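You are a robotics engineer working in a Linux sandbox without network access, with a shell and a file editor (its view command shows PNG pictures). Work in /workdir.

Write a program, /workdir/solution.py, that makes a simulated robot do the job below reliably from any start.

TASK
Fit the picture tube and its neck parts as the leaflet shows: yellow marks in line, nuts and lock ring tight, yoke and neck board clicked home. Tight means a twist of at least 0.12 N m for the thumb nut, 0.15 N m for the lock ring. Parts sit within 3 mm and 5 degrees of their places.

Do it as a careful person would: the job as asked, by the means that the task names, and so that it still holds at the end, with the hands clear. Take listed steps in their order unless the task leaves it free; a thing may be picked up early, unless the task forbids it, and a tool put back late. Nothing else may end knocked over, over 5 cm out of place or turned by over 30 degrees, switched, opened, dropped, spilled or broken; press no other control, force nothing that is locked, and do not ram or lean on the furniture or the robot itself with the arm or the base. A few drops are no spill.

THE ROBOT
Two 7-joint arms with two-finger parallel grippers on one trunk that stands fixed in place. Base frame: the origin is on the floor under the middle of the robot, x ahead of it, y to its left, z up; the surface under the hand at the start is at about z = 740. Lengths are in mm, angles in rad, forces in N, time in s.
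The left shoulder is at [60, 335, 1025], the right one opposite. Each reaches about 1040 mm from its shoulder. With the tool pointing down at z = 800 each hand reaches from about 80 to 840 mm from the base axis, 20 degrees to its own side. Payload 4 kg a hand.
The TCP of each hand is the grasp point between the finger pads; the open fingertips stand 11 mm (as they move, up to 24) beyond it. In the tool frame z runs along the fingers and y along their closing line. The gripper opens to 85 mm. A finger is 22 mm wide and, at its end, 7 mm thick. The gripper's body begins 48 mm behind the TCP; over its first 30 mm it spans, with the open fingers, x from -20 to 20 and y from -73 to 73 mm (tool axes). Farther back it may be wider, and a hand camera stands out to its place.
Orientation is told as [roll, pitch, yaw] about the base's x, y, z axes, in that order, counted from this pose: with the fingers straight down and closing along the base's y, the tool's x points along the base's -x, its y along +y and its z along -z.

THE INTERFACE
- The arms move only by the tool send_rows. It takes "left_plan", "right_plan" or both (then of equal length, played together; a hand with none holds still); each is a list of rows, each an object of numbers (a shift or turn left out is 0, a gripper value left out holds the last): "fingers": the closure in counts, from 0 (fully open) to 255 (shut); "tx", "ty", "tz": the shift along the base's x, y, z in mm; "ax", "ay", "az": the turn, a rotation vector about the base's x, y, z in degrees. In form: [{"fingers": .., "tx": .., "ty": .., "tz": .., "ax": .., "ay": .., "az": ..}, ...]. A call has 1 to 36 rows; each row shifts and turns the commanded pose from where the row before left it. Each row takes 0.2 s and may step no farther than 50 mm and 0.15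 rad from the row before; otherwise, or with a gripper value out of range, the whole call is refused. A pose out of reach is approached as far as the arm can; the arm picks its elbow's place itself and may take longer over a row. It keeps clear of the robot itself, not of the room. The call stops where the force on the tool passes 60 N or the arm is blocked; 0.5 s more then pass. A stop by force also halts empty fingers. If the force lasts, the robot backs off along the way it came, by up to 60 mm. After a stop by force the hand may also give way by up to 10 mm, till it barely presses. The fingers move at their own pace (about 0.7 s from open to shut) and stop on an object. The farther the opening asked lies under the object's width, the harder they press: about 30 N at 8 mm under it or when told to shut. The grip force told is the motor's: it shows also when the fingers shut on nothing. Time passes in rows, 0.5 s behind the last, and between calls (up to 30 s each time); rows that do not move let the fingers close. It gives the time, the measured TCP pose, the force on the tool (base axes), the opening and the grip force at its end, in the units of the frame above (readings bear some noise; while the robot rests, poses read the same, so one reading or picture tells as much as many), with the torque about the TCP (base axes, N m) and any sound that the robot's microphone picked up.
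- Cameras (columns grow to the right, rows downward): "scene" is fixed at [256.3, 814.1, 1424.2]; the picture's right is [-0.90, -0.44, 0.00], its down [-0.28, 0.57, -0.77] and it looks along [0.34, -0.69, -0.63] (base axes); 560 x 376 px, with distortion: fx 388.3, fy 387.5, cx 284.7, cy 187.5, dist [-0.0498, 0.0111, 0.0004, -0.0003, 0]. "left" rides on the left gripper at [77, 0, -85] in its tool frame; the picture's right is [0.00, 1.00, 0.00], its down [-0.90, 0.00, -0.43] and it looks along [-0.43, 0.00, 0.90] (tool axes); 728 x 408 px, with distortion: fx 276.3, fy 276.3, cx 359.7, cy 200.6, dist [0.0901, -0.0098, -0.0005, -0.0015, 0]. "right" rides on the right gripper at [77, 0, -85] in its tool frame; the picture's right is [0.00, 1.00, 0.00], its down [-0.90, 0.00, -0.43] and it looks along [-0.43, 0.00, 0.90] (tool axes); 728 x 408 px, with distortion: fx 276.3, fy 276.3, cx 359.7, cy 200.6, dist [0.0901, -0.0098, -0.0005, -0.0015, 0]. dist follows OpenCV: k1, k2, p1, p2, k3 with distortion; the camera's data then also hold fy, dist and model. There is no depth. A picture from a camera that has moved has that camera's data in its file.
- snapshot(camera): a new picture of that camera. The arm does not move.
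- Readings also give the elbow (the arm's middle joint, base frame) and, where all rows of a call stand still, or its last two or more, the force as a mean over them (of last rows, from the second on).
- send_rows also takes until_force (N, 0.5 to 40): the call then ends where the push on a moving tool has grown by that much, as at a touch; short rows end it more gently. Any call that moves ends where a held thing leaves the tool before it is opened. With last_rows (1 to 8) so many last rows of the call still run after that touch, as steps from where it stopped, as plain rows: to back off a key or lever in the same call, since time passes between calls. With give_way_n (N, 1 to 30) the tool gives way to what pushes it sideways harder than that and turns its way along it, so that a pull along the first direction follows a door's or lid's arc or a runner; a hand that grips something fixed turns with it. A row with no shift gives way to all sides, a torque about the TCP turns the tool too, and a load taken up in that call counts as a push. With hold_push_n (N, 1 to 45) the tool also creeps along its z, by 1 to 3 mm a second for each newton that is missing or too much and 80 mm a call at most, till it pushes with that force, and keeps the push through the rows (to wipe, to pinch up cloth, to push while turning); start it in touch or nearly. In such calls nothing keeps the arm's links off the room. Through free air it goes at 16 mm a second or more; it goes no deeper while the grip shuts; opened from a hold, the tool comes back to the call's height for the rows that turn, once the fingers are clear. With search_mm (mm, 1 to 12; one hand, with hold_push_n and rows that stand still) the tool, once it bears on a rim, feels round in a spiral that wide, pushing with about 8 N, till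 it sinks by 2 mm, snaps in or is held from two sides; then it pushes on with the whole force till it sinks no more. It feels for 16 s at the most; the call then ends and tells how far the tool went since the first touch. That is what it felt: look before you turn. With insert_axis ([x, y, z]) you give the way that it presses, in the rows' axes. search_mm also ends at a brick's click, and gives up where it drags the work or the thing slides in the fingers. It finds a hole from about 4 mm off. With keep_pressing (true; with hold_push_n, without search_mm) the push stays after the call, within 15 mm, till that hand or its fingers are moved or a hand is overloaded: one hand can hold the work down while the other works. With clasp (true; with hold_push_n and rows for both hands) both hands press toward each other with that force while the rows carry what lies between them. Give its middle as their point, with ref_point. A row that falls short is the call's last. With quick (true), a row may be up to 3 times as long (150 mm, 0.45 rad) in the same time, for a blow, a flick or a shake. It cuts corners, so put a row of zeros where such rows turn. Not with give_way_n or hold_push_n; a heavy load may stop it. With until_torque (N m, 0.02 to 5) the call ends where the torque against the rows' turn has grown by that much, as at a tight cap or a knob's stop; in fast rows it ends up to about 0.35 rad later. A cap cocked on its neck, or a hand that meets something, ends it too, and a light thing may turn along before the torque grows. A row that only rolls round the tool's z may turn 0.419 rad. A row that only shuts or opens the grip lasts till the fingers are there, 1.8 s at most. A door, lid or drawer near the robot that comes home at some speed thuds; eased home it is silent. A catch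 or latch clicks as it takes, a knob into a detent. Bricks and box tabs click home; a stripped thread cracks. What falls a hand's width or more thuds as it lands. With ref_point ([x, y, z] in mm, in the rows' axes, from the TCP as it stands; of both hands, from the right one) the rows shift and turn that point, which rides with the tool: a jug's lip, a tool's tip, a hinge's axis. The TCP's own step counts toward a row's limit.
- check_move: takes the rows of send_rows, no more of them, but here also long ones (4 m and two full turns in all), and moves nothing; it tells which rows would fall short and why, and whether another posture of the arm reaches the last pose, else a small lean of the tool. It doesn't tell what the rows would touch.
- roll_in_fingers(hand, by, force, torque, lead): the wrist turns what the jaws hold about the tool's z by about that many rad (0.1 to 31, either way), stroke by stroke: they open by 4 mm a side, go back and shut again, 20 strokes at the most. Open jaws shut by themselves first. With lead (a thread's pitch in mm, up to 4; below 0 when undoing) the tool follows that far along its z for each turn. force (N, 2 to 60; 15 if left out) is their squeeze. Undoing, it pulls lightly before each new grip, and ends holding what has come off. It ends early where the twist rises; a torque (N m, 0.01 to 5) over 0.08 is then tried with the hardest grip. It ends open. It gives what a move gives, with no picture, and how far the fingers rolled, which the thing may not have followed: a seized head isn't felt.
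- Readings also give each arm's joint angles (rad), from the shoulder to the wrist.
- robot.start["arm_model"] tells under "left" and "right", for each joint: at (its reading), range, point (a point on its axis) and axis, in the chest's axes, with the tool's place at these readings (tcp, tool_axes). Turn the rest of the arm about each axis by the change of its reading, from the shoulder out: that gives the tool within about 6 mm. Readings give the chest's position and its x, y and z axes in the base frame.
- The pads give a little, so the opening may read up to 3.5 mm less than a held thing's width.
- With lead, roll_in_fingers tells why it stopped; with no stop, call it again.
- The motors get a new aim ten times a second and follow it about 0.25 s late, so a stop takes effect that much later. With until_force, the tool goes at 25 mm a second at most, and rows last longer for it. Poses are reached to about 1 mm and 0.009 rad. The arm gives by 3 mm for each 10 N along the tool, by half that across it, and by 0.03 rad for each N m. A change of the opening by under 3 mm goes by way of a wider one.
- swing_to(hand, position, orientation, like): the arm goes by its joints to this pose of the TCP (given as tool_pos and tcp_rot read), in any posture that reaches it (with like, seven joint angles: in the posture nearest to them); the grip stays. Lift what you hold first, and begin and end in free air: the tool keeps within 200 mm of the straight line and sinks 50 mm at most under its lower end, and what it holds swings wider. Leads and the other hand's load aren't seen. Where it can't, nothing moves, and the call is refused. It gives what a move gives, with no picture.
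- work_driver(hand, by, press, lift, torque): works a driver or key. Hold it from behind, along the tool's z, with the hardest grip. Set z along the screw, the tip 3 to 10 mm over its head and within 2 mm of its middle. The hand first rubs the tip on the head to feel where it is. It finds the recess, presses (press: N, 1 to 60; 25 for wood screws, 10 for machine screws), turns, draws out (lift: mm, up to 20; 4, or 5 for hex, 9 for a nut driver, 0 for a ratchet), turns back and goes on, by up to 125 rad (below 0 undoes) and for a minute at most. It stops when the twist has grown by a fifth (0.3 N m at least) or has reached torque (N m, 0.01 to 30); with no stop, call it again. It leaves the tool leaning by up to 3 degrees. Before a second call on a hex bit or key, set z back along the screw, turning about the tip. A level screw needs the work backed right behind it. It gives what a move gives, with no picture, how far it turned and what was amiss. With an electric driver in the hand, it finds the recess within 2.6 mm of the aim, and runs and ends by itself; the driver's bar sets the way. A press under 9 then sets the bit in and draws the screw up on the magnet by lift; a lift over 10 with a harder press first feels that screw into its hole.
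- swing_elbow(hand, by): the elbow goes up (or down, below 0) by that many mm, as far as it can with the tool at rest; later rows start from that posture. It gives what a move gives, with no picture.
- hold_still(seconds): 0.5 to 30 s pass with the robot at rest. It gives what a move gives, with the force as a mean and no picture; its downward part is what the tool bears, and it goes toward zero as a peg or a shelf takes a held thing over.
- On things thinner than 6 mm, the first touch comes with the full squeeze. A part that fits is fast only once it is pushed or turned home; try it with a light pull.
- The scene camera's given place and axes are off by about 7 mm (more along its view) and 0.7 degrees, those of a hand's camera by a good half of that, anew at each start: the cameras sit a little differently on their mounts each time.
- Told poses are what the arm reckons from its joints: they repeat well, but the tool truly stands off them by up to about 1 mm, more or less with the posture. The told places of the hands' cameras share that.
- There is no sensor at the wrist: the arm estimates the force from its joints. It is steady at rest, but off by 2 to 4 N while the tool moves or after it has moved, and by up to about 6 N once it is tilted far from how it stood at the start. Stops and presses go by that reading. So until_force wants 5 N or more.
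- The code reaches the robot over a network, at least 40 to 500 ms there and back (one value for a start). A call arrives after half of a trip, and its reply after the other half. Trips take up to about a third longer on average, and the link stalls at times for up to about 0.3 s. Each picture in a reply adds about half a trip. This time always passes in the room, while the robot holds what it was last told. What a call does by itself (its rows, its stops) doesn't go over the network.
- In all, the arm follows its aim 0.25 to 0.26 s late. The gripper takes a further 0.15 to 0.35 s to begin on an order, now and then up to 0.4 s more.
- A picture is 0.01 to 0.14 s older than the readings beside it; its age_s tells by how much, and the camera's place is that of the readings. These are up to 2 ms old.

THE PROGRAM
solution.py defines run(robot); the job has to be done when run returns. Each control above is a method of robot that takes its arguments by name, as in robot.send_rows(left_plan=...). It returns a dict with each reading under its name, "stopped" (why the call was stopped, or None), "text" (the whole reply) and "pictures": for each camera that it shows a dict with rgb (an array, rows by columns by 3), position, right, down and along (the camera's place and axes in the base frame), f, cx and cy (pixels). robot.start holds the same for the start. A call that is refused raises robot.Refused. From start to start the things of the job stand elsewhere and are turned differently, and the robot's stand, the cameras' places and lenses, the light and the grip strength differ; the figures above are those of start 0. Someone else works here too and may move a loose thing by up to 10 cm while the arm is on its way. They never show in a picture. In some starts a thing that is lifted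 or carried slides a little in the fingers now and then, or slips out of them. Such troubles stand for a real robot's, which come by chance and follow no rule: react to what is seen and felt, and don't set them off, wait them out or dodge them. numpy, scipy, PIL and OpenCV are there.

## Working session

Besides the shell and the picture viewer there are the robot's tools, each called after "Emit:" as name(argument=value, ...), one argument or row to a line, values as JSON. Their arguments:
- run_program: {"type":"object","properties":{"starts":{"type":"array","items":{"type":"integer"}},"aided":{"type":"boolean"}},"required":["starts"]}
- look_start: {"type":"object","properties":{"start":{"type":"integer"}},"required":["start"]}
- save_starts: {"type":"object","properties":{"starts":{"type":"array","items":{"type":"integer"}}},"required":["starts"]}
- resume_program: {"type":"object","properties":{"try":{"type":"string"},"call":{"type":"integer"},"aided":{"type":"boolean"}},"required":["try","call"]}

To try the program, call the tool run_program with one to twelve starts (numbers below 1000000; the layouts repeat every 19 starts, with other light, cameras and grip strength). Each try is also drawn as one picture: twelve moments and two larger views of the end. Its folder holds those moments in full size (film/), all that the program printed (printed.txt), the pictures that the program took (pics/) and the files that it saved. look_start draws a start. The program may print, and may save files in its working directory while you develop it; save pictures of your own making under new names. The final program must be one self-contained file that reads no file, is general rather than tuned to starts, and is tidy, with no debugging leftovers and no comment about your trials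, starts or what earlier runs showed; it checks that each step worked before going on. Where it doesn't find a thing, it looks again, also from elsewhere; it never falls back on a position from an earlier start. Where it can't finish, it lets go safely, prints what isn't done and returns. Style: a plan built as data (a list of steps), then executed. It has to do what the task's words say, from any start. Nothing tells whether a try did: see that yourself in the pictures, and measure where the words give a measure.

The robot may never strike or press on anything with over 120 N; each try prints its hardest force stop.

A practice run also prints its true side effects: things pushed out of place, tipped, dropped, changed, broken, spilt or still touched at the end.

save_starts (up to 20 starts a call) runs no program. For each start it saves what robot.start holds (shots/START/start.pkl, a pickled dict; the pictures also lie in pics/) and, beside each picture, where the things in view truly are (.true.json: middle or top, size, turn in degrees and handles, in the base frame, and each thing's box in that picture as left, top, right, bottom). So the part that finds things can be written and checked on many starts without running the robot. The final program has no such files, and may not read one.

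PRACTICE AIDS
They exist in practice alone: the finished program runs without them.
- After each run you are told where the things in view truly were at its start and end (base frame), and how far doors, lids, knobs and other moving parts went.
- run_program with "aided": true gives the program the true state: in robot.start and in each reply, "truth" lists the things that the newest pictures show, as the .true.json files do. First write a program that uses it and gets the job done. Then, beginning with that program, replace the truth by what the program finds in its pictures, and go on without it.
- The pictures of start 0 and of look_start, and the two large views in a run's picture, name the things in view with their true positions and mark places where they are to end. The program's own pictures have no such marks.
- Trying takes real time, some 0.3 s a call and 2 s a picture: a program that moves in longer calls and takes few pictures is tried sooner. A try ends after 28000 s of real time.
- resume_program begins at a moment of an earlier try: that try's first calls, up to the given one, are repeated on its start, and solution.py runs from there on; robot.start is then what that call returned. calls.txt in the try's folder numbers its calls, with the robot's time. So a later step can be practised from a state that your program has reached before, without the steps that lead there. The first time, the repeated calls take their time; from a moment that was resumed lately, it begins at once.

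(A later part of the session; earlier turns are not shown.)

```bash
cd /workdir; grep -v '^   #' runs/023_start7/log.txt | cut -c1-190 | grep -v "^      " | head -80
```

```text
   survey 
STEP tube fit_part #30 t60
   choose left direct=True lean 0 heading 162>228 strain 0.00 0.00 cpu0.3
   sight @33 tube [595.3 374.7 843.1] y83.6 t10.9 | err [-0.7 -0.3  0.1] dy-0 truetilt 11 foot 734.0 moved [0.1 0.1] 0.82(c0.85 e0.92) 0.49(c0.69 e0.44) 0.66(c0.85 e0.55) 0.48(c0.68 e0.41) c
   choose left direct=True lean 0 heading 162>228 strain 0.00 0.00 cpu0.2
   sight @35 tube [595.5 374.9 843.1] y83.6 t10.9 | err [-0.5 -0.1  0.1] dy-0 truetilt 11 foot 734.0 moved [0.3 0. ] 0.51(c0.78 e0.32) 0.43(c0.66 e0.29) 0.41(c0.69 e0.18) 0.54(c0.79 e0.37) c
   grasp
   put
   check_held @40 tube [499.9 -20.5 876.9] y98.3 t0.1 | err [-1.1  0.5 -0.1] dy0 truetilt 0 foot 783.0 change [-1.3 -0.2 -5.3] [ 0.1  0.1 -1. ] 0.80(c0.90 e0.78) 0.41(c0.70 e0.16) 0.39(c0.69
   check_work @40 front [494.6   4.2 759.3] y99.5 t0.1 | err [-0.4  0.2 -0.7] dy-0 truetilt 0 foot 740.0 change [-1.5  0.1  0. ] [-0.1  0.   0. ] e0.96 n255 cpu0.1
   check_held @43 tube [499.9 -20.3 857.2] y99.8 t0.4 | err [-1.1 -0.3  0.2] dy-0 truetilt 0 foot 764.0 change [ 0.5  0.1 -0.8] [-0.   0.2  0.2] 0.80(c0.90 e0.78) 0.39(c0.65 e0.19) 0.42(c0.6
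   check_work @43 front [494.8   3.9 759.5] y99.5 t0.2 | err [-0.2 -0.1 -0.5] dy-0 truetilt 0 foot 740.0 change [ 0.2 -0.3  0.1] [ 0.   0.1 -0. ] e0.92 n257 cpu0.1
   check_work @50 front [494.7   4.  759.3] y99.5 t0.2 | err [-0.3  0.  -0.7] dy-1 truetilt 0 foot 740.0 change [-0.1  0.1 -0.1] [-0.1 -0.1 -0. ] e0.75 n175 cpu0.1
   check_seated @50 tube [498.8 -20.3 838. ] y99.5 t0.2 | err [-2.2  0.7 -1. ] dy-1 truetilt 0 foot 746.0 0.79(c0.90 e0.74) 0.34(c0.57 e0.20) 0.38(c0.64 e0.19) off [1.4 9.4] turned 0.0 cpu0.
STEP nut 1 fit_part #50 t115
   choose left direct=True lean 0 heading 138>138 strain 0.03 0.00 cpu0.3
   sight @52 nut [362.9  -1.  749.5] y-0.0 t0.0 | err [-1.1 -0.   0.5] dy0 truetilt 0 foot 740.0 moved [1. 0.] 0.87(c0.90 e0.93) 0.90(c0.93 e0.93) 0.60(c0.85 e0.41) 0.72(c0.85 e0.70) cpu0.9
   choose left direct=True lean 0 heading 138>138 strain 0.03 0.00 cpu0.3
   sight @54 nut [362.7  -0.8 749. ] y0.0 t0.0 | err [-1.3  0.2  0. ] dy0 truetilt 0 foot 740.0 moved [0.6 0. ] 0.97(c0.99 e0.97) 0.98(c0.99 e0.97) 0.83(c0.92 e0.80) 0.65(c0.90 e0.43) cpu0.7
   grasp
DROP placed nut 1
   seek
   choose right direct=False lean 125 heading 82>113 strain 0.71 0.07 cpu1.7
   sight @68 nut [523.6  73.2 750.4] y166.6 t15.6 | err [ 1.6 -0.8 -2.6] dy0 truetilt 180 foot 744.0 moved [ 22.1 178.2] 0.81(c0.93 e0.74) 0.59(c0.84 e0.42) 0.61(c0.77 e0.57) 0.77(c0.89 e0.7
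   choose None cpu11.7
   choose None cpu11.9
   sight @71 nut [521.2  73.6 753.6] y91.3 t180.0 | err [-0.8 -0.4  0.6] dy-0 truetilt 180 foot 744.0 moved [ 21.3 178.2] 0.86(c0.97 e0.77) 0.55(c0.72 e0.54) 0.62(c0.84 e0.47) 0.81(c0.95 e0.
   choose right direct=False lean 125 heading 82>113 strain 0.71 0.07 cpu1.6
   sight @74 nut [522.9  73.3 751. ] y173.6 t12.1 | err [ 0.9 -0.7 -2. ] dy0 truetilt 180 foot 744.0 moved [ 20.6 179.3] 0.75(c0.85 e0.77) 0.60(c0.79 e0.53) 0.65(c0.82 e0.57) 0.79(c0.94 e0.6
   choose right direct=True lean 12 heading 255>256 strain 0.00 0.00 cpu1.1
   sight @76 nut [522.7  73.9 752.7] y-43.4 t180.0 | err [ 0.7 -0.1 -0.3] dy0 truetilt 180 foot 744.0 moved [ 19.6 179.3] 0.74(c0.91 e0.63) 0.58(c0.85 e0.38) 0.56(c0.86 e0.29) 0.56(c0.89 e0.
   choose right direct=False lean 125 heading 82>113 strain 0.71 0.07 cpu1.5
   sight @78 nut [523.2  73.4 752.2] y-72.8 t180.0 | err [ 1.2 -0.6 -0.8] dy0 truetilt 180 foot 744.0 moved [0.9 0. ] 0.76(c0.95 e0.60) 0.62(c0.92 e0.35) 0.54(c0.80 e0.35) 0.66(c0.89 e0.48) 
   grasp
   set_down
   choose right direct=True lean 55 heading 238>57 strain 0.00 0.81 cpu0.1
   sight @92 nut [ 363.  -113.4  749.3] y120.0 t90.0 | err [1.  0.6 2.3] dy0 truetilt 90 foot 737.0 moved [  4.  149.9] 0.92(c0.93 e0.97) 0.90(c0.93 e0.93) 0.53(c0.69 e0.54) 0.95(c0.96 e0.99
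   choose right direct=True lean 55 heading 238>46 strain 0.00 0.79 cpu0.1
   sight @94 nut [ 362.7 -114.3  748.2] y120.3 t90.0 | err [ 0.7 -0.3  1.2] dy0 truetilt 90 foot 737.0 moved [1.4 0.3] 0.95(c0.96 e0.98) 0.96(c0.97 e0.98) 0.60(c0.87 e0.39) 0.71(c0.87 e0.63)
   grasp
   put
   check_held @102 nut [425.2  45.9 810.3] y-65.4 t0.5 | err [ 1.2 -0.1 -0.7] dy0 truetilt 0 foot 802.0 change [ 1.2 -1.5  0.5] [0.4 0.2 0. ] 0.88(c0.91 e0.95) cpu0.1
   check_work @102 front [496.3   3.8 759.7] y99.6 t0.0 | err [ 1.3 -0.2 -0.3] dy-0 truetilt 0 foot 740.0 change [ 1.6 -0.1  0.3] [ 0.2 -0.1  0.1] e0.78 n193 cpu0.1
   check_held @105 nut [423.2  46.5 794.5] y-65.2 t1.0 | err [ 1.2 -0.5 -0.5] dy0 truetilt 0 foot 786.0 change [-0.1 -0.1  0.3] [0.6 0.2 0. ] 0.89(c0.94 e0.89) cpu0.1
   check_work @105 front [496.2   3.5 759.9] y99.6 t0.1 | err [ 1.2 -0.5 -0.1] dy-0 truetilt 0 foot 740.0 change [-0.1 -0.3  0.2] [-0.   0.1  0. ] e0.90 n168 cpu0.1
   check_work @112 front [496.2   3.6 759.9] y99.6 t0.0 | err [ 1.2 -0.4 -0.1] dy-0 truetilt 0 foot 740.0 change [0.1 0.1 0. ] [-0.  -0.1  0. ] e0.88 n179 cpu0.1
   check_seated @112 nut [423.8  47.3 782.3] y-65.4 t0.0 | err [ 0.8 -0.7  0.3] dy0 truetilt 0 foot 773.0 0.92(c0.95 e0.94) off [0.3 0.4] turned -0.0 cpu0.2
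STEP nut 2 fit_part #112 t279
   choose left direct=True lean 0 heading 235>229 strain 0.07 0.23 cpu0.2
   sight @117 nut [486.  257.8 756.7] y-0.0 t0.0 | err [-1.  -0.2 -0.3] dy-0 truetilt 0 foot 748.0 moved [2.3 0. ] 0.85(c0.93 e0.81) 0.85(c0.93 e0.82) 0.78(c0.87 e0.79) 0.54(c0.75 e0.43) cpu
   choose left direct=True lean 0 heading 235>229 strain 0.08 0.23 cpu0.2
   sight @119 nut [485.7 257.9 756.7] y-0.0 t0.0 | err [-1.3 -0.1 -0.3] dy-0 truetilt 0 foot 748.0 moved [0.3 0. ] 0.96(c0.97 e0.99) 0.98(c0.98 e0.99) 0.66(c0.87 e0.51) 0.84(c0.91 e0.84) cpu
   grasp
   put
DROP natural nut 12
   put SETBACK injected at row 12 @124  (np.float64(0.9871794871794872), 156)
   seek
   choose left direct=True lean 55 heading 74>71 strain 0.02 0.72 cpu0.2
   sight @130 nut [622.8 -73.3 748.2] y-157.9 t90.0 | err [-1.2 -0.3  1.2] dy0 truetilt 90 foot 737.0 moved [0.4 0.1] 0.96(c0.96 e0.99) 0.81(c0.95 e0.70) 0.71(c0.83 e0.72) 0.74(c0.86 e0.71) 
   choose left direct=True lean 55 heading 73>71 strain 0.02 0.72 cpu0.2
   sight @132 nut [623.2 -72.8 748.2] y-158.3 t90.0 | err [-0.8  0.2  1.2] dy0 truetilt 90 foot 737.0 moved [0.5 0.4] 0.95(c0.96 e0.97) 0.95(c0.97 e0.97) 0.62(c0.88 e0.40) 0.77(c0.92 e0.69) 
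   grasp
   put
   check_held @137 nut [575.9 -88.9 809.3] y-125.7 t2.7 | err [-0.1  0.1  1.3] dy0 truetilt 3 foot 798.0 change [-0.2  0.3 -0.5] [ 2.2 -1.5 -0. ] 0.92(c0.95 e0.94) cpu0.1
   check_work @137 front [495.    3.9 759.9] y99.5 t0.1 | err [-0.  -0.1 -0.1] dy-0 truetilt 0 foot 740.0 change [-1.3  0.2  0. ] [-0.1  0.  -0.1] e0.81 n98 cpu0.0
   check_held @140 nut [574.3 -89.6 794.1] y-125.2 t0.9 | err [-0.7 -0.6  1.1] dy0 truetilt 0 foot 784.0 change [-0.5 -0.1 -0.1] [ 0.7 -0.5 -0. ] 0.80(c0.88 e0.83) cpu0.1
   check_work @140 front [494.8   3.9 759.9] y99.5 t0.1 | err [-0.2 -0.1 -0.1] dy-0 truetilt 0 foot 740.0 change [-0.2  0.  -0.1] [-0.  0. -0.] e0.89 n84 cpu0.0
   check_work @147 front [494.9   3.7 759.8] y99.5 t0.1 | err [-0.1 -0.3 -0.2] dy-1 truetilt 0 foot 740.0 change [ 0.  -0.2 -0. ] [ 0.  0. -0.] e0.92 n109 cpu0.0
   check_seated @147 nut [575.1 -89.2 782.2] y-125.5 t0.1 | err [-0.9 -0.2  0.2] dy0 truetilt 0 foot 773.0 0.80(c0.86 e0.86) off [0.2 0.1] turned 0.0 cpu0.1
STEP nut 3 fit_part #147 t357
   choose left direct=True lean 0 heading 238>233 strain 0.00 0.00 cpu0.2
   sight @149 nut [663.6 197.1 755.4] y-0.0 t0.0 | err [-1.4 -0.9 -1.6] dy-0 truetilt 0 foot 748.0 moved [1.9 0. ] 0.96(c0.97 e0.99) 0.96(c0.97 e0.99) 0.86(c0.91 e0.90) 0.61(c0.78 e0.57) cpu
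   choose left direct=True lean 0 heading 268>263 strain 0.00 0.00 cpu0.2
   sight @151 nut [663.5 198.  757.4] y-0.0 t0.0 | err [-1.5 -0.   0.4] dy-0 truetilt 0 foot 748.0 moved [2.1 0. ] 0.97(c0.97 e0.99) 0.96(c0.97 e0.99) 0.73(c0.91 e0.61) 0.79(c0.88 e0.78) cpu
   grasp
   put
DROP natural nut 2
   put SETBACK injected at row 2 @157  (np.float64(0.993421052631579), 152)
   seek
   choose left direct=False lean 90 heading 161>146 strain 0.00 0.00 cpu2.0
```

```bash
cd /workdir; grep -E '^   #(11[0-9]|12[0-2]) ' runs/023_start4/log.txt | cut -c1-420; echo; grep -v '^   #' runs/023_start7/log.txt | cut -c1-190 | grep -v "^      " | sed -n 80,130p
```

```text
   #110 273.9 send_ l n21 [  0.2  14.9 -64.5 -40.2  45.  123.2] f154  -> [443.6 185.5 793.6] [ -0.4 -39.9 -89.8] F[2.6 0.6 0.1] T[0.0, 0.06, -0.23] g33.3/0 q[  9  45  24 119 -72  61 -18]  
   #112 277.2 send_ l n6 [  0.1  -0.6 -26.    0.   -0.    0. ] {'until_force': 8} -> [443.6 185.1 767.6] [ -0.3 -39.8 -89.9] F[ 1.2  0.3 -1.1] T[-0.29, -0.03, -0.18] g33.3/0 q[  8  49  23 119 -75  59 -14]  
   #113 278.7 send_ l n1 [0 0 0 0 0 0] f255  -> [443.5 185.2 768.3] [ -0.2 -39.9 -90. ] F[1.8 0.5 0.1] T[-0.33, -0.01, -0.14] g13.4/44 q[  8  49  23 119 -75  59 -14]  
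   #114 280.3 send_ l n4 [ 0.  0. 25.  0. -0.  0.]  -> [443.8 184.6 793.1] [ -0.3 -39.7 -90. ] F[ 1.3  0.  -3.3] T[-0.5, -0.14, -0.2] g13.4/44 q[ 10  46  25 119 -72  61 -18]  
   #115 284.8 send_ l n17 [-150.5 -324.3   -4.1   84.2  -50.3  -36.3]  -> [ 299.3 -126.7  823.1] [   4.5   46.8 -145.5] F[-0.8  0.9  4.5] T[-0.17, 0.1, 0.15] g13.4/43 q[  79   57  -12   80 -128  -79   32]  ['left hand out of reach, approached as far as the arm can: row 15 (row 15: the arm would meet the other arm; short by 15.0 mm and 0.07 rad)']
   #116 285.7 send_ l n3 [ -6.  -13.  -34.1   4.4  -1.1  -1. ]  -> [ 300.  -126.4  823.1] [   4.5   46.8 -145.4] F[-0.3  0.5  2.7] T[-0.19, -0.03, -0.09] g13.4/44 q[  79   57  -12   80 -128  -79   32]  ['left hand out of reach, approached as far as the arm can: row 1 (row 1: the arm would meet the other arm; short by 12.0 mm and 0.035 rad)']
   #117 286.7 send_ l n3 [ -6.7 -13.3 -34.1   4.4  -1.1  -1. ]  -> [ 300.  -126.4  823.1] [   4.5   46.8 -145.4] F[-0.6  0.6  2.9] T[-0.23, -0.1, -0.13] g13.4/43 q[  79   57  -12   80 -128  -79   32]  ['left hand out of reach, approached as far as the arm can: row 1 (row 1: the arm would meet the other arm; short by 12.0 mm and 0.035 rad)']
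   #118 287.6 send_ l n3 [ -6.7 -13.3 -34.1   4.4  -1.1  -1. ]  -> [ 300.  -126.4  823.1] [   4.5   46.8 -145.4] F[-0.4  0.5  2.9] T[-0.22, -0.07, -0.03] g13.4/44 q[  79   57  -12   80 -128  -79   32]  ['left hand out of reach, approached as far as the arm can: row 1 (row 1: the arm would meet the other arm; short by 12.0 mm and 0.035 rad)']
   #119 288.7 send_ l n3 [ -6.7 -13.3 -34.1   4.4  -1.1  -1. ]  -> [ 300.  -126.4  823.1] [   4.5   46.8 -145.5] F[-0.7  0.4  2.6] T[-0.12, -0.13, -0.04] g13.4/44 q[  79   57  -12   80 -128  -79   32]  ['left hand out of reach, approached as far as the arm can: row 1 (row 1: the arm would meet the other arm; short by 15.0 mm and 0.087 rad)']
   #120 289.6 send_ l n3 [ -6.7 -13.3 -34.1   4.4  -1.1  -1. ]  -> [ 300.  -126.4  823.1] [   4.5   46.8 -145.5] F[-0.7  0.4  2.7] T[-0.14, -0.13, -0.1] g13.4/43 q[  79   57  -12   80 -128  -79   32]  ['left hand out of reach, approached as far as the arm can: row 1 (row 1: the arm would meet the other arm; short by 12.0 mm and 0.035 rad)']
   #121 290.6 send_ l n3 [ -6.7 -13.3 -34.1   4.4  -1.1  -1. ]  -> [ 300.  -126.4  823.1] [   4.5   46.8 -145.4] F[-0.3  0.7  2.5] T[-0.18, -0.13, 0.0] g13.4/44 q[  79   57  -12   80 -128  -79   32]  ['left hand out of reach, approached as far as the arm can: row 1 (row 1: the arm would meet the other arm; short by 12.0 mm and 0.035 rad)']
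   #122 291.5 send_ l n3 [ -6.7 -13.3 -34.1   4.4  -1.1  -1. ]  -> [ 300.  -126.4  823.1] [   4.5   46.8 -145.4] F[-0.8  0.5  2.3] T[-0.17, -0.17, -0.06] g13.4/44 q[  79   57  -12   80 -128  -79   32]  ['left hand out of reach, approached as far as the arm can: row 1 (row 1: the arm would meet the other arm; short by 12.0 mm and 0.035 rad)']

   choose left direct=False lean 90 heading 161>146 strain 0.00 0.00 cpu2.0
   sight @163 nut [618.6 166.2 748.2] y145.1 t90.0 | err [-0.4 -0.8  1.2] dy0 truetilt 90 foot 737.0 moved [0.2 1.1] 0.90(c0.92 e0.97) 0.92(c0.93 e0.97) 0.51(c0.72 e0.40) 0.53(c0.77 e0.38) c
   choose right direct=True lean 55 heading 88>247 strain 0.97 0.38 cpu0.2
   sight @166 nut [619.5 166.6 749.1] y148.6 t96.7 | err [ 0.5 -0.4  2.1] dy0 truetilt 90 foot 737.0 moved [2.5 7.5] 0.79(c0.88 e0.79) 0.54(c0.78 e0.39) 0.49(c0.77 e0.26) 0.40(c0.63 e0.27) c
   choose right direct=True lean 55 heading 90>247 strain 0.80 0.38 cpu0.1
   sight @168 nut [620.2 166.7 748.2] y146.1 t90.0 | err [ 1.2 -0.3  1.2] dy0 truetilt 90 foot 737.0 moved [2.1 7.1] 0.88(c0.90 e0.96) 0.54(c0.82 e0.32) 0.53(c0.78 e0.36) 0.39(c0.70 e0.12) c
   grasp
   grasp SETBACK the right hand can't get to its place @175  (np.float64(0.9574468085106383), 141)
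   choose right direct=True lean 55 heading 89>247 strain 0.94 0.38 cpu0.1
   sight @178 nut [620.2 166.7 748.2] y146.0 t90.0 | err [ 1.2 -0.3  1.2] dy0 truetilt 90 foot 737.0 moved [0. 0.] 0.89(c0.93 e0.93) 0.90(c0.93 e0.94) 0.57(c0.85 e0.34) 0.66(c0.78 e0.69) cpu
   choose right direct=True lean 55 heading 89>247 strain 0.94 0.38 cpu0.2
   sight @180 nut [620.3 166.4 748.2] y146.1 t90.0 | err [ 1.3 -0.6  1.2] dy0 truetilt 90 foot 737.0 moved [0.3 0.1] 0.91(c0.92 e0.97) 0.58(c0.87 e0.34) 0.65(c0.76 e0.70) 0.39(c0.65 e0.20) c
   grasp
   grasp SETBACK the right hand can't get to its place @185  (np.float64(0.9666666666666667), 150)
   choose left direct=True lean 0 heading 224>218 strain 0.29 0.00 cpu0.2
   sight @189 nut [445.  442.3 749. ] y-0.0 t0.0 | err [-1.  -0.7  0. ] dy0 truetilt 0 foot 740.0 moved [0.2 0. ] 0.95(c0.96 e0.98) 0.95(c0.96 e0.98) 0.86(c0.89 e0.93) 0.66(c0.84 e0.56) cpu0
   choose left direct=True lean 0 heading 224>218 strain 0.29 0.00 cpu0.2
   sight @191 nut [445.2 442.5 749. ] y-0.0 t0.0 | err [-0.8 -0.5  0. ] dy0 truetilt 0 foot 740.0 moved [0.4 0. ] 0.95(c0.97 e0.97) 0.95(c0.97 e0.97) 0.79(c0.89 e0.78) 0.67(c0.88 e0.53) cpu0
   grasp
   put
   check_held @196 nut [549.8  68.8 809.8] y-50.7 t1.1 | err [-0.2 -0.2 -0.2] dy0 truetilt 0 foot 801.0 change [ 0.8 -0.   0.1] [ 0.2 -1.  -0. ] 0.93(c0.97 e0.92) cpu0.1
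   check_work @196 front [495.    4.  759.7] y99.6 t0.2 | err [-0.   0.  -0.3] dy-0 truetilt 0 foot 740.0 change [ 0.1  0.4 -0.1] [-0.   0.1  0.1] e0.85 n220 cpu0.1
   check_held @199 nut [548.6  69.8 794.6] y-50.1 t0.0 | err [-0.4 -0.2 -0.4] dy0 truetilt 1 foot 785.0 change [0.  0.2 0.1] [ 0.1 -0.1 -0. ] 0.96(c0.96 e0.98) cpu0.1
   check_work @199 front [494.9   4.3 759.3] y99.6 t0.3 | err [-0.1  0.3 -0.7] dy-0 truetilt 0 foot 740.0 change [ 0.   0.3 -0.4] [-0.  -0.4  0. ] e0.92 n191 cpu0.1
   check_work @203 front [494.6   4.5 759.2] y99.7 t0.5 | err [-0.4  0.5 -0.8] dy-0 truetilt 0 foot 740.0 change [-0.2  0.2 -0. ] [-0.2 -0.2  0.1] e0.97 n191 cpu0.1
   check_seated @203 nut [548.1  69.8 781.6] y-50.3 t0.5 | err [-0.9  0.8 -0.4] dy-0 truetilt 0 foot 773.0 0.94(c0.97 e0.93) off [0.5 0.3] turned 0.0 cpu0.2
STEP nut 4 fit_part #203 t470
   choose right direct=True lean 55 heading 90>129 strain 0.94 0.00 cpu0.1
   sight @206 nut [620.4 166.5 748.9] y145.9 t90.0 | err [ 1.4 -0.5  1.9] dy0 truetilt 90 foot 737.0 moved [0.7 0.2] 0.91(c0.93 e0.96) 0.58(c0.89 e0.30) 0.50(c0.77 e0.31) 0.39(c0.65 e0.20) c
   choose right direct=True lean 55 heading 89>129 strain 0.95 0.00 cpu0.1
   sight @208 nut [620.5 166.6 748.7] y146.1 t90.0 | err [ 1.5 -0.4  1.7] dy0 truetilt 90 foot 737.0 moved [0.2 0.2] 0.89(c0.91 e0.96) 0.49(c0.76 e0.29) 0.54(c0.77 e0.40) 0.31(c0.54 e0.14) c
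   grasp
   grasp SETBACK the right hand can't get to its place @214  (np.float64(0.9533333333333334), 150)
   choose right direct=True lean 55 heading 89>129 strain 0.94 0.00 cpu0.1
   sight @217 nut [620.4 166.5 748.5] y146.0 t90.0 | err [ 1.4 -0.5  1.5] dy0 truetilt 90 foot 737.0 moved [0.3 0.1] 0.90(c0.94 e0.93) 0.90(c0.93 e0.93) 0.57(c0.85 e0.35) 0.66(c0.81 e0.64) c
   choose right direct=True lean 55 heading 89>129 strain 0.94 0.00 cpu0.1
   sight @219 nut [620.3 166.6 748.2] y145.8 t90.0 | err [ 1.3 -0.4  1.2] dy0 truetilt 90 foot 737.0 moved [0.3 0.2] 0.91(c0.94 e0.94) 0.92(c0.95 e0.94) 0.58(c0.88 e0.32) 0.67(c0.79 e0.69) c
   grasp
   grasp SETBACK the right hand can't get to its place @223  (np.float64(0.94), 150)
   choose right direct=True lean 55 heading 89>129 strain 0.95 0.00 cpu0.1
   sight @226 nut [620.4 166.6 748.2] y146.1 t90.0 | err [ 1.4 -0.4  1.2] dy0 truetilt 90 foot 737.0 moved [0.1 0.3] 0.90(c0.92 e0.97) 0.50(c0.73 e0.38) 0.90(c0.93 e0.93) 0.30(c0.55 e0.08) c
   choose right direct=True lean 55 heading 90>129 strain 0.94 0.00 cpu0.1
   sight @228 nut [620.3 166.7 748.2] y146.4 t90.0 | err [ 1.3 -0.3  1.2] dy0 truetilt 90 foot 737.0 moved [0.1 0.3] 0.91(c0.93 e0.96) 0.93(c0.94 e0.97) 0.46(c0.65 e0.41) 0.44(c0.74 e0.19) c
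   grasp
   grasp SETBACK the right hand can't get to its place @232  (np.float64(0.9666666666666667), 150)
   choose right direct=True lean 55 heading 90>129 strain 0.92 0.00 cpu0.1
   sight @235 nut [620.3 166.7 748.2] y146.0 t90.0 | err [ 1.3 -0.3  1.2] dy0 truetilt 90 foot 737.0 moved [0.1 0.5] 0.89(c0.90 e0.98) 0.48(c0.65 e0.48) 0.64(c0.75 e0.71) 0.28(c0.50 e0.14) c
   choose right direct=True lean 55 heading 89>129 strain 0.94 0.00 cpu0.1
   sight @237 nut [620.2 166.6 748.2] y146.1 t90.0 | err [ 1.2 -0.4  1.2] dy0 truetilt 90 foot 737.0 moved [0.1 0.2] 0.88(c0.89 e0.97) 0.89(c0.90 e0.98) 0.52(c0.71 e0.46) 0.67(c0.81 e0.65) c
   grasp
   grasp SETBACK the right hand can't get to its place @243  (np.float64(0.9533333333333334), 150)
```

```bash
cd /workdir; grep -E '^   #(16[4-9]|17[0-5]) ' runs/023_start7/log.txt | cut -c1-420; echo; grep -v '^   #' runs/023_start7/log.txt | cut -c1-190 | grep -v "^      " | sed -n 131,185p | grep -v "sight @"
```

```text
   #164 406.1 send_ l n14 [-148.8  333.8  224.    -0.1    0.2  -11.2]  -> [ 470.1  499.3 1080.3] [ 0.   0.3 91.7] F[-0.4 -0.4 -0.8] T[0.3, 0.04, 0.13] g60.0/0 q[-33  19 -14  78   4  84 107]  
   #165 411.2 send_ r n20 [  92.6  617.8 -224.1    0.2    0.   -85.6] f74  -> [565.  117.5 857.5] [   0.1    0.1 -178.4] F[ 1.8  2.1 -0.2] T[-0.35, 0.24, 0.1] g59.5/0 q[ 55  64  46  42 -41  84 -24]  
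   #167 415.4 send_ r n10 [ 40.7  57.5 -64.8 -11.8 -41.4 -30.2] f154  -> [605.8 174.7 792.5] [ -0.1  41.4 148.6] F[-0.3 -0.2  1.2] T[-0.01, 0.21, 0.12] g33.6/0 q[ 71  85  70  29 -29  77 -82]  
   #169 417.5 send_ r n1 [ 2.8 -0.2  0.9  3.4  5.4 -2.6]  -> [608.6 175.4 792.9] [  0.   35.5 146.2] F[ 0.1 -0.3  0. ] T[0.01, 0.02, 0.19] g33.6/0 q[ 65  84  68  20 -32  83 -83]  
   #170 418.4 send_ r n1 [-0.1 -0.8  0.5  0.   0.   0. ]  -> [607.7 174.1 793. ] [  0.   35.4 146.2] F[ 0.6  1.1 -0.6] T[-0.15, 0.25, -0.06] g33.6/0 q[ 66  84  68  22 -32  82 -83]  
   #171 419.4 send_ r n1 [ 0.8  0.5  0.4  0.   0.  -0. ]  -> [609.1 174.5 792.7] [  0.   35.5 146.2] F[ 1.1  0.8 -0.9] T[-0.16, 0.21, 0.06] g33.6/0 q[ 65  84  68  21 -32  82 -83]  
   #172 421.1 send_ r n5 [ -0.6   0.1 -24.8   0.    0.   -0. ] {'until_force': 8} -> [609.2 175.3 772.5] [ -0.3  35.6 146. ] F[-0.9 -0.4  5.2] T[-0.08, -0.12, 0.09] g33.6/0 q[ 65  85  67  21 -32  81 -84]  
   #173 422.1 send_ r n1 [-0.6 -0.8 -4.5  0.2  0.7 -0.1]  -> [610.1 175.7 772.4] [ -0.3  34.8 146.1] F[ 0.7 -0.3  9. ] T[0.05, -0.03, 0.0] g34.0/0 q[ 65  85  67  21 -32  81 -84]  
   #174 423.0 send_ r n1 [-1.5 -1.3 -4.3  0.   0.   0. ]  -> [610.  175.5 772.2] [ -0.9  35.  145.7] F[ 2.   0.3 13.2] T[0.19, -0.02, 0.02] g34.4/2 q[ 66  85  67  23 -32  79 -83]  
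   #175 424.0 send_ r n1 [-1.4 -1.  -4.2 -0.6  0.4 -0.1]  -> [609.8 175.6 772.1] [ -0.8  35.3 145.6] F[ 1.3  1.2 19.6] T[0.22, -0.21, 0.11] g34.4/3 q[ 66  85  67  22 -32  80 -84]  

   choose right direct=True lean 55 heading 90>129 strain 0.93 0.00 cpu0.1
   choose right direct=True lean 55 heading 90>129 strain 0.93 0.00 cpu0.1
   grasp
   grasp SETBACK the right hand can't get to its place @252  (np.float64(0.9337748344370861), 151)
   choose right direct=True lean 55 heading 90>129 strain 0.94 0.00 cpu0.1
   choose right direct=True lean 55 heading 89>129 strain 0.95 0.00 cpu0.1
   grasp
   grasp SETBACK the right hand can't get to its place @262  (np.float64(0.9533333333333334), 150)
STEP yoke fit_part #262 t561
   choose right direct=True lean 8 heading 219>104 strain 0.02 0.00 cpu0.3
   choose right direct=True lean 8 heading 219>104 strain 0.03 0.00 cpu0.2
   grasp
   choose right direct=True lean 8 heading 219>104 strain 0.08 0.00 cpu0.0
   put
   check_held @279 yoke [498.1 -18.1 986.5] y99.6 t0.8 | err [ 0.1 -0.1 -0.5] dy-0 truetilt 1 foot 950.0 change [ 1.2 -0.3 -1. ] [ 0.2 -0.3 -0.1] 0.82(c0.87 e0.89) 0.75(c0.83 e0.81) 0.78(c0.
   check_work @279 tube [501.  -20.9 838.3] y99.8 t0.1 | err [ 1.   0.1 -0.7] dy-0 truetilt 0 foot 746.0 change [ 3.4 -1.6  0.3] [0.2 0.4 0. ] e0.89 n153 cpu0.1
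   check_held @282 yoke [501.  -20.6 973.6] y99.6 t0.1 | err [-0.  -0.6 -1.4] dy-0 truetilt 0 foot 938.0 change [-0.3  0.4 -0.5] [ 0.2 -0.2 -0.1] 0.84(c0.87 e0.92) 0.76(c0.83 e0.83) 0.78(c0.
   check_work @282 tube [501.1 -21.  838.3] y99.8 t0.1 | err [ 1.1  0.  -0.7] dy-0 truetilt 0 foot 746.0 change [ 0.1 -0.   0. ] [-0.  0.  0.] e0.82 n157 cpu0.1
   check_work @286 tube [501.2 -20.9 838.4] y99.7 t0.1 | err [ 0.2  0.1 -0.6] dy-0 truetilt 0 foot 746.0 change [0.  0.  0.1] [-0.  -0.1 -0. ] e0.87 n212 cpu0.1
   check_seated @286 yoke [501.1 -20.9 863. ] y99.7 t0.1 | err [ 0.1  0.1 -0. ] dy-0 truetilt 0 foot 826.0 0.80(c0.88 e0.81) 0.74(c0.85 e0.73) 0.66(c0.84 e0.58) off [ 0.4 10.6] turned -0.0 c
STEP purple ring 1 fit_part #286 t606
   choose right direct=True lean 0 heading 197>220 strain 0.27 0.00 cpu0.3
   choose right direct=True lean 0 heading 197>220 strain 0.27 0.00 cpu0.2
   grasp
DROP placed purple ring 1
   seek
   choose right direct=True lean 0 heading 272>280 strain 0.00 0.00 cpu0.1
   choose right direct=True lean 0 heading 272>280 strain 0.00 0.00 cpu0.1
   choose right direct=True lean 0 heading 92>280 strain 0.08 0.00 cpu0.3
   choose right direct=True lean 0 heading 92>280 strain 0.07 0.00 cpu0.3
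   grasp
   put
   put SETBACK the right hand can't get to its place @327  (np.float64(0.8073654390934845), 353)
   set_down
   choose right direct=True lean 8 heading 202>254 strain 0.00 0.00 cpu0.5
   sight NOTSEEN @333 purple ring [499.5 -85.4 821.5] y64.1 t0.7 | err [-6.5 20.6 65.5] dy91 truetilt 153 foot 740.0 moved [0. 0.] 0.46(c0.75 e0.22) 0.39(c0.68 e0.16) 0.44(c0.72 e0.24) 0.48(
   choose right direct=True lean 0 heading 272>280 strain 0.00 0.00 cpu0.1
STEP purple ring 2 fit_part #337 t706
   choose right direct=True lean 0 heading 92>160 strain 0.00 0.00 cpu0.1
   choose None cpu4.4
   choose None cpu4.3
   choose None cpu4.3
   choose None cpu4.2
   choose None cpu4.2
```

View /workdir/runs/023_start7/film.png

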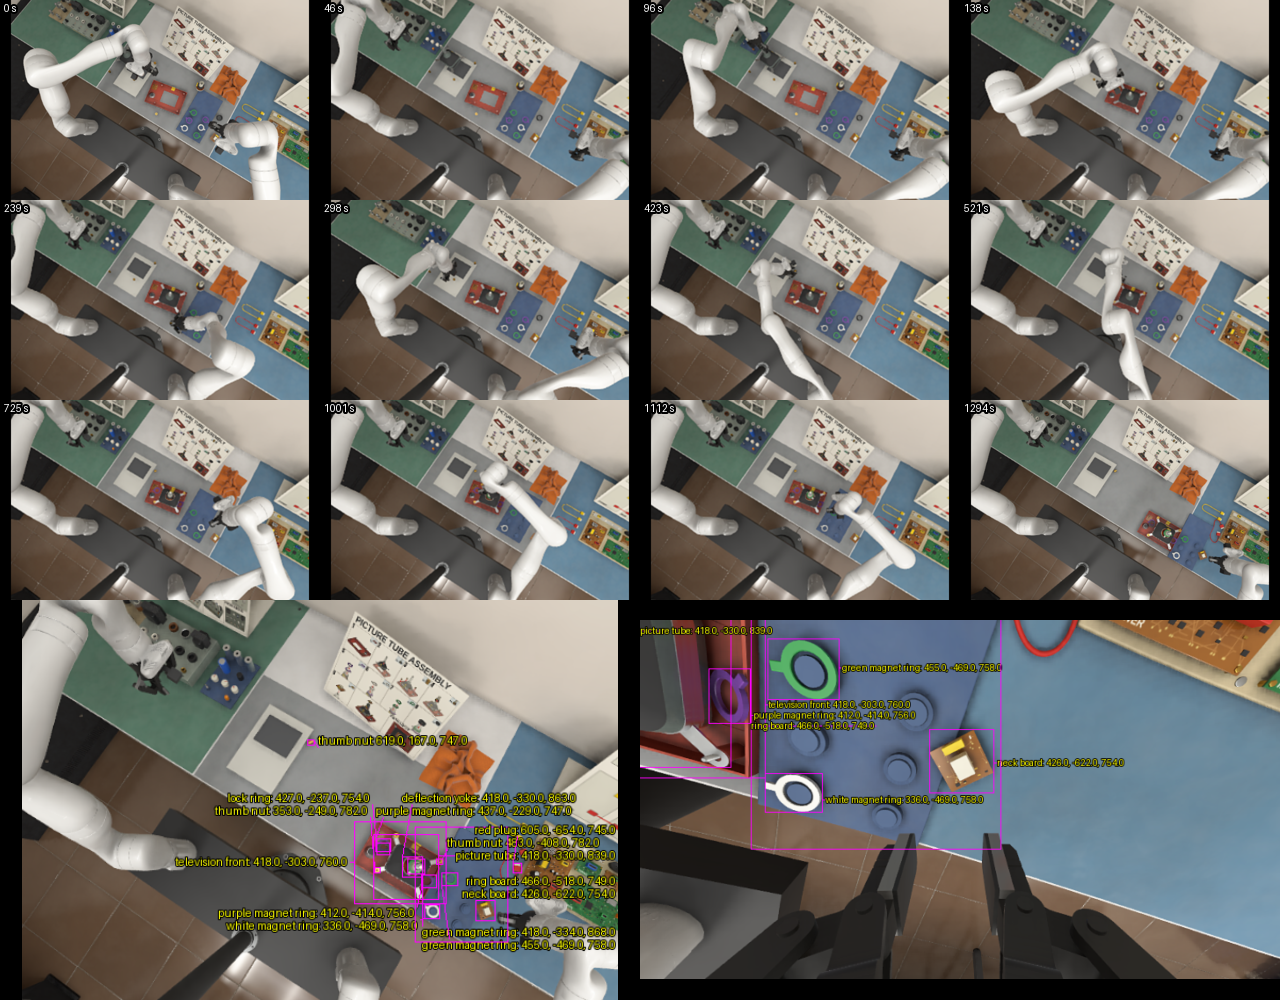

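```bash
cd /workdir; grep -E '^   #(26[3-9]|27[0-8]|28[6-9]|29[0-9]|30[0-9]|31[0-9]|32[0-9]) ' runs/023_start7/log.txt | cut -c1-330 | sed 's/left hand out of reach, approached as far as the arm can//; s/right hand out of reach, approached as far as the arm can//'
```

```text
   #263 566.3 send_ r n22 [  74.8 -334.   147.5  -13.    50.4  121.2] f74  -> [ 680.8 -162.1  902. ] [  1.4  -0.6 -83.6] F[ 0.7  1.5 -1.7] T[-0.22, 0.19, 0.06] g60.0/0 q[14 52 -3 52  3 75 80]  
   #264 567.4 send_ r n2 [ 4.5  4.3 17.5  0.4  1.4 -1.1]  -> [ 684.1 -158.3  920.5] [  0.2  -0.3 -84.8] F[ 1.1  0.7 -0.2] T[-0.36, 0.21, -0.03] g60.0/0 q[15 53 -3 46  2 81 79]  
   #266 571.2 send_ r n8 [  3.7   1.3 -67.   -0.3   1.8 -41.2] f105  -> [ 688.4 -156.8  854.5] [  -1.3   -0.9 -126.2] F[ 1.2 -0.3  1.9] T[-0.11, 0.21, 0.06] g49.9/0 q[17 58  6 47 -6 76 41]  
   #268 573.1 send_ r n1 [-0.8 -0.2 -0.9 -0.  -0.   0. ]  -> [ 688.4 -157.   852.6] [  -1.3   -1.  -126.2] F[1.6 0.8 1. ] T[-0.33, 0.39, 0.18] g49.9/0 q[17 58  6 48 -6 76 41]  
   #269 574.0 send_ r n1 [-0.7 -0.   1.   0.  -0.   0. ]  -> [ 687.4 -157.4  853.4] [  -1.3   -1.  -126.2] F[ 0.8 -0.1  0.7] T[-0.16, 0.15, 0.05] g49.9/0 q[17 58  6 48 -6 76 41]  
   #270 576.4 send_ r n8 [ -0.5   0.9 -39.6   0.   -0.    0. ] {'until_force': 8} -> [ 685.9 -155.8  814. ] [  -1.3   -1.  -126.2] F[1.4 0.3 0.8] T[-0.09, 0.17, 0.24] g49.9/0 q[17 60  6 51 -6 71 41]  
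   #271 577.3 send_ r n1 [ 1.  -0.7 -0.2  0.  -0.   0. ]  -> [ 687.4 -156.6  814.2] [  -1.2   -1.  -126.2] F[1.4 1.1 0.5] T[-0.31, 0.2, 0.16] g49.9/0 q[17 60  6 51 -6 71 41]  
   #272 579.3 send_ r n1 [0 0 0 0 0 0] f255  -> [ 687.2 -156.7  814.3] [  -1.4   -0.9 -126.2] F[0.2 2.1 1. ] T[-0.25, 0.21, 0.11] g26.8/43 q[17 60  6 51 -6 71 41]  
   #273 580.9 send_ r n4 [ 0.  0. 25. -0. -0.  0.]  -> [ 687.4 -157.   838.9] [  -1.2   -0.9 -126.2] F[ 1.2 -0.3 -1.5] T[0.18, 0.24, 0.09] g26.8/43 q[17 59  6 49 -6 74 41]  
   #274 584.9 send_ r n19 [-330.5   44.3   46.4   81.5  -42.4  -71.6]  -> [ 471.5 -128.3  885. ] [-34.1  36.4 159.6] F[-2.3  2.1 -1. ] T[-0.46, -0.03, -0.43] g26.8/43 q[-12  36 -49 145 -27 -46   1]  [': row 14 (row 14: joint 4 at its end (1 is at the shoulder); short by 17
   #275 586.1 send_ r n8 [-114.6   15.6    0.3   37.2  -10.2  -16. ]  -> [ 471.2 -128.4  885.2] [-34.4  36.7 159.4] F[-1.4  0.8  0.8] T[-0.65, 0.26, -0.18] g26.8/42 q[-19  45 -63 145 -37 -54  15]  [': row 1 (row 1: joint 4 at its end (1 is at the shoulder); short by 14.0 m
   #276 587.0 send_ r n8 [-114.3   15.7    0.1   37.2   -9.8  -15.8]  -> [ 471.1 -128.2  885.6] [-34.4  36.7 159.4] F[-2.   1.5  0.4] T[-0.59, 0.05, -0.43] g26.8/42 q[-19  45 -63 145 -37 -54  15]  [': row 1 (row 1: joint 4 at its end (1 is at the shoulder); short by 14.0 m
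   #277 588.0 send_ r n8 [-114.2   15.5   -0.3   37.2   -9.8  -15.8]  -> [ 471.  -128.2  885.5] [-34.4  36.7 159.4] F[-2.5  1.5  0.5] T[-0.6, -0.01, -0.45] g26.8/42 q[-19  45 -63 145 -37 -54  15]  [': row 1 (row 1: joint 4 at its end (1 is at the shoulder); short by 14.0 m
   #278 592.1 send_ r n13 [ 23.  111.7 135.2 -16.8  39.9 -26.6]  -> [ 494.1  -15.5 1020.7] [  0.1   8.7 144.4] F[-0.6 -0.4 -3.3] T[-0.16, -0.2, 0.18] g26.8/43 q[  10   48  -72   69 -127  -94   73]  
   #287 611.5 send_ r n20 [ -56.5 -187.8 -161.8   -1.2   11.2  113.1] f74  -> [ 441.8 -205.8  860.6] [   0.4   -0.3 -102.3] F[1.4 0.5 0.6] T[-0.18, 0.24, 0.17] g60.0/0 q[ -25   79 -104  109 -105 -100  170]  
   #289 614.9 send_ r n8 [ -1.6  -3.8 -66.6   0.5   0.2 -43.3] f86  -> [ 439.7 -208.7  793.8] [   0.     0.  -145.4] F[2.2 0.6 0.3] T[-0.13, 0.47, 0.07] g55.9/0 q[ -26   81  -94  113 -100  -90  127]  
   #291 616.4 send_ r n1 [ 2.1 -0.2 -0.7 -4.   4.2  0.4]  -> [ 442.  -209.6  794. ] [   0.7   -5.6 -144.8] F[ 2.3 -0.1 -0.4] T[0.01, 0.48, 0.13] g55.9/0 q[ -23   80  -92  108 -104  -93  130]  
   #292 617.3 send_ r n1 [-0.2  0.6 -0.9  0.  -0.  -0. ]  -> [ 441.7 -208.7  792.6] [   0.8   -5.5 -144.8] F[ 1.3 -0.2  0.7] T[-0.04, 0.17, 0.23] g55.9/0 q[ -23   80  -92  108 -103  -93  130]  
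   #293 618.7 send_ r n3 [  0.1  -0.3 -13.    0.   -0.   -0. ] {'until_force': 8} -> [ 441.6 -209.2  779.1] [   0.8   -5.6 -144.8] F[ 2.9  1.7 -0.6] T[-0.21, 0.53, 0.28] g55.9/0 q[ -23   81  -90  108 -102  -92  130]  
   #294 620.2 send_ r n1 [0 0 0 0 0 0] f160  -> [ 441.6 -209.2  779.4] [   0.7   -5.6 -144.8] F[ 2.7  1.4 -0.7] T[-0.22, 0.47, 0.22] g40.4/36 q[ -23   81  -90  108 -102  -92  130]  
   #295 621.7 send_ r n4 [ 0.  0. 25.  0. -0.  0.]  -> [ 441.3 -209.3  804.6] [   0.7   -5.5 -144.8] F[ 2.4  0.2 -2.2] T[-0.11, 0.35, -0.06] g40.4/37 q[ -23   79  -93  107 -105  -94  131]  
   #296 626.7 send_ r n21 [ 62.2 291.1  17.7   5.2  -2.8  39.7]  -> [501.5  72.9 972.4] [  -0.2   -0.2 -106.6] F[ 0.7  2.1 -0.4] T[-0.38, 0.12, 0.16] g40.4/37 q[  21   76 -113   54  -89 -117  175]  [': row 16 (row 16: joint 6, 7 at its end (1 is at the shoulder); short by 
   #297 629.7 send_ r n11 [   2.     8.9 -150.1    0.2   -0.2    1.6]  -> [504.1  81.7 822.6] [  -0.2    0.2 -105.2] F[1.7 0.5 0.2] T[-0.19, 0.35, 0.17] g40.4/37 q[ 16  83 -95  66 -95 -97 172]  
   #298 631.0 send_ r n1 [0 0 0 0 0 0] f86  -> [504.2  81.7 822.9] [  -0.2    0.2 -105.2] F[ 1.9 -0.2  0.4] T[-0.06, 0.38, 0.16] g56.9/0 q[ 16  83 -95  66 -95 -97 172]  
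   #299 632.9 send_ r n22 [  -2.2    4.2  197.1   -0.5    0.1 -121.4] f0  -> [502.3  81.6 950.5] [   0.     0.3 -105.6] F[ 1.6  1.3 -0.6] T[-0.25, 0.38, 0.05] g84.8/0 q[  22   79 -116   56  -84 -118  175]  [': row 4 (row 4: joint 6, 7 at its end (1 is at the shoulder); sho
   #300 637.0 send_ r n17 [  -0.3    4.3   69.5   -0.2    0.4 -121. ]  -> [ 502.    86.3 1020.6] [  0.1   0.  133.3] F[ 1.2  1.4 -1.8] T[-0.35, 0.19, 0.03] g84.8/0 q[  24   60  -80   44 -118 -105   65]  
   #302 641.9 send_ r n25 [  0.   -0.4  -0.6   0.2   0.  180.1] f0  -> [ 501.    85.9 1019.5] [   0.     0.1 -111.3] F[ 0.6 -0.4  1.6] T[0.08, 0.14, 0.05] g84.8/0 q[  25   69 -109   45  -92 -118  175]  [': row 17 (row 17: joint 6, 7 at its end (1 is at the shoulder); short
   #304 644.4 send_ r n6 [   2.2   -0.5 -169.6   -0.1    0.    14.6] f74  -> [ 500.1   85.4 1018.7] [   0.     0.1 -110.8] F[0.3 0.1 1.1] T[-0.04, 0.19, -0.07] g60.8/0 q[  25   70 -109   45  -92 -118  175]  [': row 1 (row 1: joint 6, 7 at its end (1 is at the shoulder); sh
   #305 646.3 send_ r n12 [   3.1    0.  -168.8   -0.1    0.    14. ]  -> [499.9  84.8 941. ] [   0.1    0.5 -104.4] F[0.9 0.1 0.6] T[-0.05, 0.09, 0.2] g60.8/0 q[  22   81 -118   58  -83 -118  176]  [': row 6 (row 6: joint 6, 7 at its end (1 is at the shoulder); short by 7
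   #306 647.5 send_ r n7 [  3.3   0.6 -91.1  -0.5   0.2   7.7]  -> [500.3  82.7 926.5] [   0.1    0.5 -104.4] F[2.1 2.  0.8] T[-0.41, 0.37, 0.25] g60.8/0 q[  22   83 -118   59  -81 -118  175]  [': row 2 (row 2: joint 6, 7 at its end (1 is at the shoulder); short by 12.0 mm
   #307 648.4 send_ r n6 [  2.9   2.7 -76.6  -0.5   0.2   7.7]  -> [501.8  82.3 919.8] [   0.2    0.5 -103.9] F[ 1.8  0.8 -0.2] T[-0.22, 0.41, 0.19] g60.8/0 q[  20   82 -114   60  -85 -114  175]  [': row 1 (row 1: joint 7 at its end (1 is at the shoulder); short by 5.0 mm 
   #308 649.5 send_ r n3 [  1.4   3.1 -69.9  -0.4   0.3   7.2] f74  -> [501.7  82.2 919.4] [   0.1    0.5 -103.9] F[ 1.4  0.9 -0.3] T[-0.23, 0.35, 0.26] g60.8/0 q[  20   82 -114   60  -85 -114  175]  [': row 1 (row 1: joint 7 at its end (1 is at the shoulder); short by 3.0
   #309 650.4 send_ r n5 [  1.5   3.2 -69.5  -0.4   0.2   7.2]  -> [502.5  80.4 911.4] [   0.1    0.5 -103.9] F[ 0.7  0.8 -0.5] T[-0.22, 0.11, 0.15] g60.8/0 q[  21   84 -117   61  -82 -116  175]  [': row 1 (row 1: joint 6, 7 at its end (1 is at the shoulder); short by 6.0 
   #310 651.3 send_ r n5 [  0.7   5.  -61.5  -0.4   0.2   7.2]  -> [502.3  80.4 906.1] [   0.2    0.4 -103.4] F[ 2.4  1.8 -0.5] T[-0.43, 0.44, 0.09] g60.8/0 q[  19   81 -109   61  -89 -111  175]  [': row 1 (row 1: joint 7 at its end (1 is at the shoulder); short by 7.0 mm 
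   #311 652.2 send_ r n4 [  0.9   5.  -56.2  -0.4   0.2   6.7]  -> [502.1  79.2 902.4] [  -0.2    0.1 -103.4] F[ 1.9  1.2 -0.5] T[-0.3, 0.31, 0.14] g60.8/0 q[  19   81 -107   61  -90 -110  175]  [': row 1 (row 1: joint 7 at its end (1 is at the shoulder); short by 10.0 mm 
   #312 654.1 send_ r n21 [  -2.9 -383.9  -43.3   -0.3    0.  -113.6] f74  -> [500.6  78.5 931.4] [   0.     0.6 -103.8] F[ 1.5  1.5 -1.5] T[-0.36, 0.26, 0.01] g60.8/0 q[  20   81 -115   60  -85 -116  175]  [': row 2 (row 2: joint 6, 7 at its end (1 is at the shoulder); sh
   #313 660.0 send_ r n26 [  -1.4 -383.2  -72.3   -0.4    0.7 -113.2]  -> [ 497.9 -304.   858.6] [ -0.3   0.  142.9] F[2.4 2.1 0.8] T[-0.36, 0.5, 0.1] g60.8/0 q[ -39   73  -95  103 -108  -91   78]  
   #315 663.6 send_ r n9 [  2.4   3.8 -66.3  -0.2   0.3 -47.5] f86  -> [ 499.9 -299.8  791.8] [ 0.2  0.2 95.5] F[0.8 0.6 0.7] T[-0.23, 0.13, 0.17] g56.9/0 q[ -37   73  -83  105 -105  -80   30]  
   #317 665.1 send_ r n1 [ 0.7 -0.3  0.3  0.  -0.  -0. ]  -> [ 499.8 -300.   792.3] [ 0.1  0.2 95.5] F[0.4 0.3 0.2] T[-0.19, 0.03, 0.09] g56.9/0 q[ -37   73  -83  105 -105  -80   30]  
   #318 666.1 send_ r n1 [ 0.8 -0.1 -0.2  0.  -0.  -0. ]  -> [ 501.6 -300.7  792.3] [ 0.1  0.2 95.5] F[1.  0.5 0.6] T[-0.21, 0.11, 0.05] g56.9/0 q[ -37   73  -83  105 -105  -80   30]  
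   #319 667.0 send_ r n1 [-1.   0.6 -0.2  0.  -0.  -0. ]  -> [ 500.  -300.5  792.3] [ 0.1  0.2 95.5] F[ 0.6 -0.1  0.9] T[-0.02, 0.05, 0.04] g56.9/0 q[ -37   73  -83  105 -105  -80   30]  
   #320 668.3 send_ r n3 [  0.6   0.4 -13.7   0.   -0.   -0. ] {'until_force': 8} -> [ 501.1 -299.7  778.6] [ 0.1  0.2 95.5] F[ 1.9 -0.3  0.3] T[-0.02, 0.3, 0.11] g56.9/0 q[ -37   74  -82  105 -103  -78   30]  
   #321 669.7 send_ r n1 [0 0 0 0 0 0] f160  -> [ 500.9 -299.7  778.7] [ 0.1  0.1 95.5] F[1.7 0.2 0.4] T[-0.14, 0.31, 0.14] g40.4/34 q[ -37   74  -82  105 -103  -78   30]  
   #322 671.2 send_ r n4 [ 0.  0. 25.  0. -0. -0.]  -> [ 500.5 -299.1  803.3] [ 0.1  0.1 95.5] F[ 1.2  1.7 -1. ] T[-0.28, 0.19, -0.18] g40.4/34 q[ -37   72  -84  104 -106  -81   31]  
   #323 677.9 send_ r n36 [  0.8 278.  176.9   0.3  -0.1 219.5]  -> [500.  -93.1 979.9] [   0.3   -0.1 -102.5] F[ 1.7  0.7 -0.9] T[-0.23, 0.22, 0.09] g40.4/34 q[  -3   75 -116   79 -101 -118  175]  [': row 29 (row 29: joint 6, 7 at its end (1 is at the shoulder); short by 
   #324 678.9 send_ r n1 [  0.   0. -15.   0.   0.  -0.]  -> [499.9 -92.9 965.1] [   0.3   -0.1 -102.1] F[ 1.7  0.7 -0.2] T[-0.3, 0.29, 0.28] g40.4/34 q[  -4   75 -113   81 -102 -114  175]  
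   #325 679.8 send_ r n8 [ 1.4 71.8  0.1  0.1  0.2 57.1]  -> [498.7 -91.4 965.1] [   0.3    0.  -101.1] F[ 1.4 -0.1 -0.8] T[-0.1, 0.18, -0.06] g40.4/34 q[  -3   77 -116   81 -100 -118  175]  [': row 1 (row 1: joint 6, 7 at its end (1 is at the shoulder); short by 7.0 mm an
   #326 680.7 send_ r n8 [ 2.6 70.3  0.1 -0.   0.2 56.1]  -> [498.3 -90.3 964.8] [   0.3   -0.1 -101.1] F[ 0.8  0.4 -0.8] T[-0.19, 0.1, 0.02] g40.4/34 q[  -3   77 -116   81 -100 -118  175]  [': row 1 (row 1: joint 6, 7 at its end (1 is at the shoulder); short by 8.0 mm and
   #327 681.7 send_ r n8 [ 3.  69.2  0.4  0.1  0.2 56.1]  -> [497.2 -90.5 964.3] [   0.6    0.3 -100.6] F[ 1.2  1.  -0.7] T[-0.3, 0.02, 0.16] g40.4/34 q[  -3   77 -116   82 -100 -117  175]  [': row 1 (row 1: joint 6, 7 at its end (1 is at the shoulder); short by 8.0 mm and
   #328 689.9 send_ r n36 [   0.     0.  -107.2   -0.     0.     0. ] {'until_force': 6} -> [496.7 -90.4 856.3] [   0.7    0.3 -100.6] F[ 1.7  1.6 -0.7] T[-0.35, 0.19, 0.18] g40.4/34 q[  -8   81 -102   91  -99 -102  174]  
   #329 692.2 send_ r n33 [  0.    0.  -98.3  -0.    0.    0. ] {'until_force': 6} -> [497.2 -89.9 842.1] [   0.6    0.6 -100.7] F[ 1.1  2.  -0.5] T[-0.39, 0.17, 0.22] g40.4/34 q[  -8   82 -101   92  -98 -100  174] STOP stopped in row 8 (right hand): the force on the tool changed by as much as  
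```

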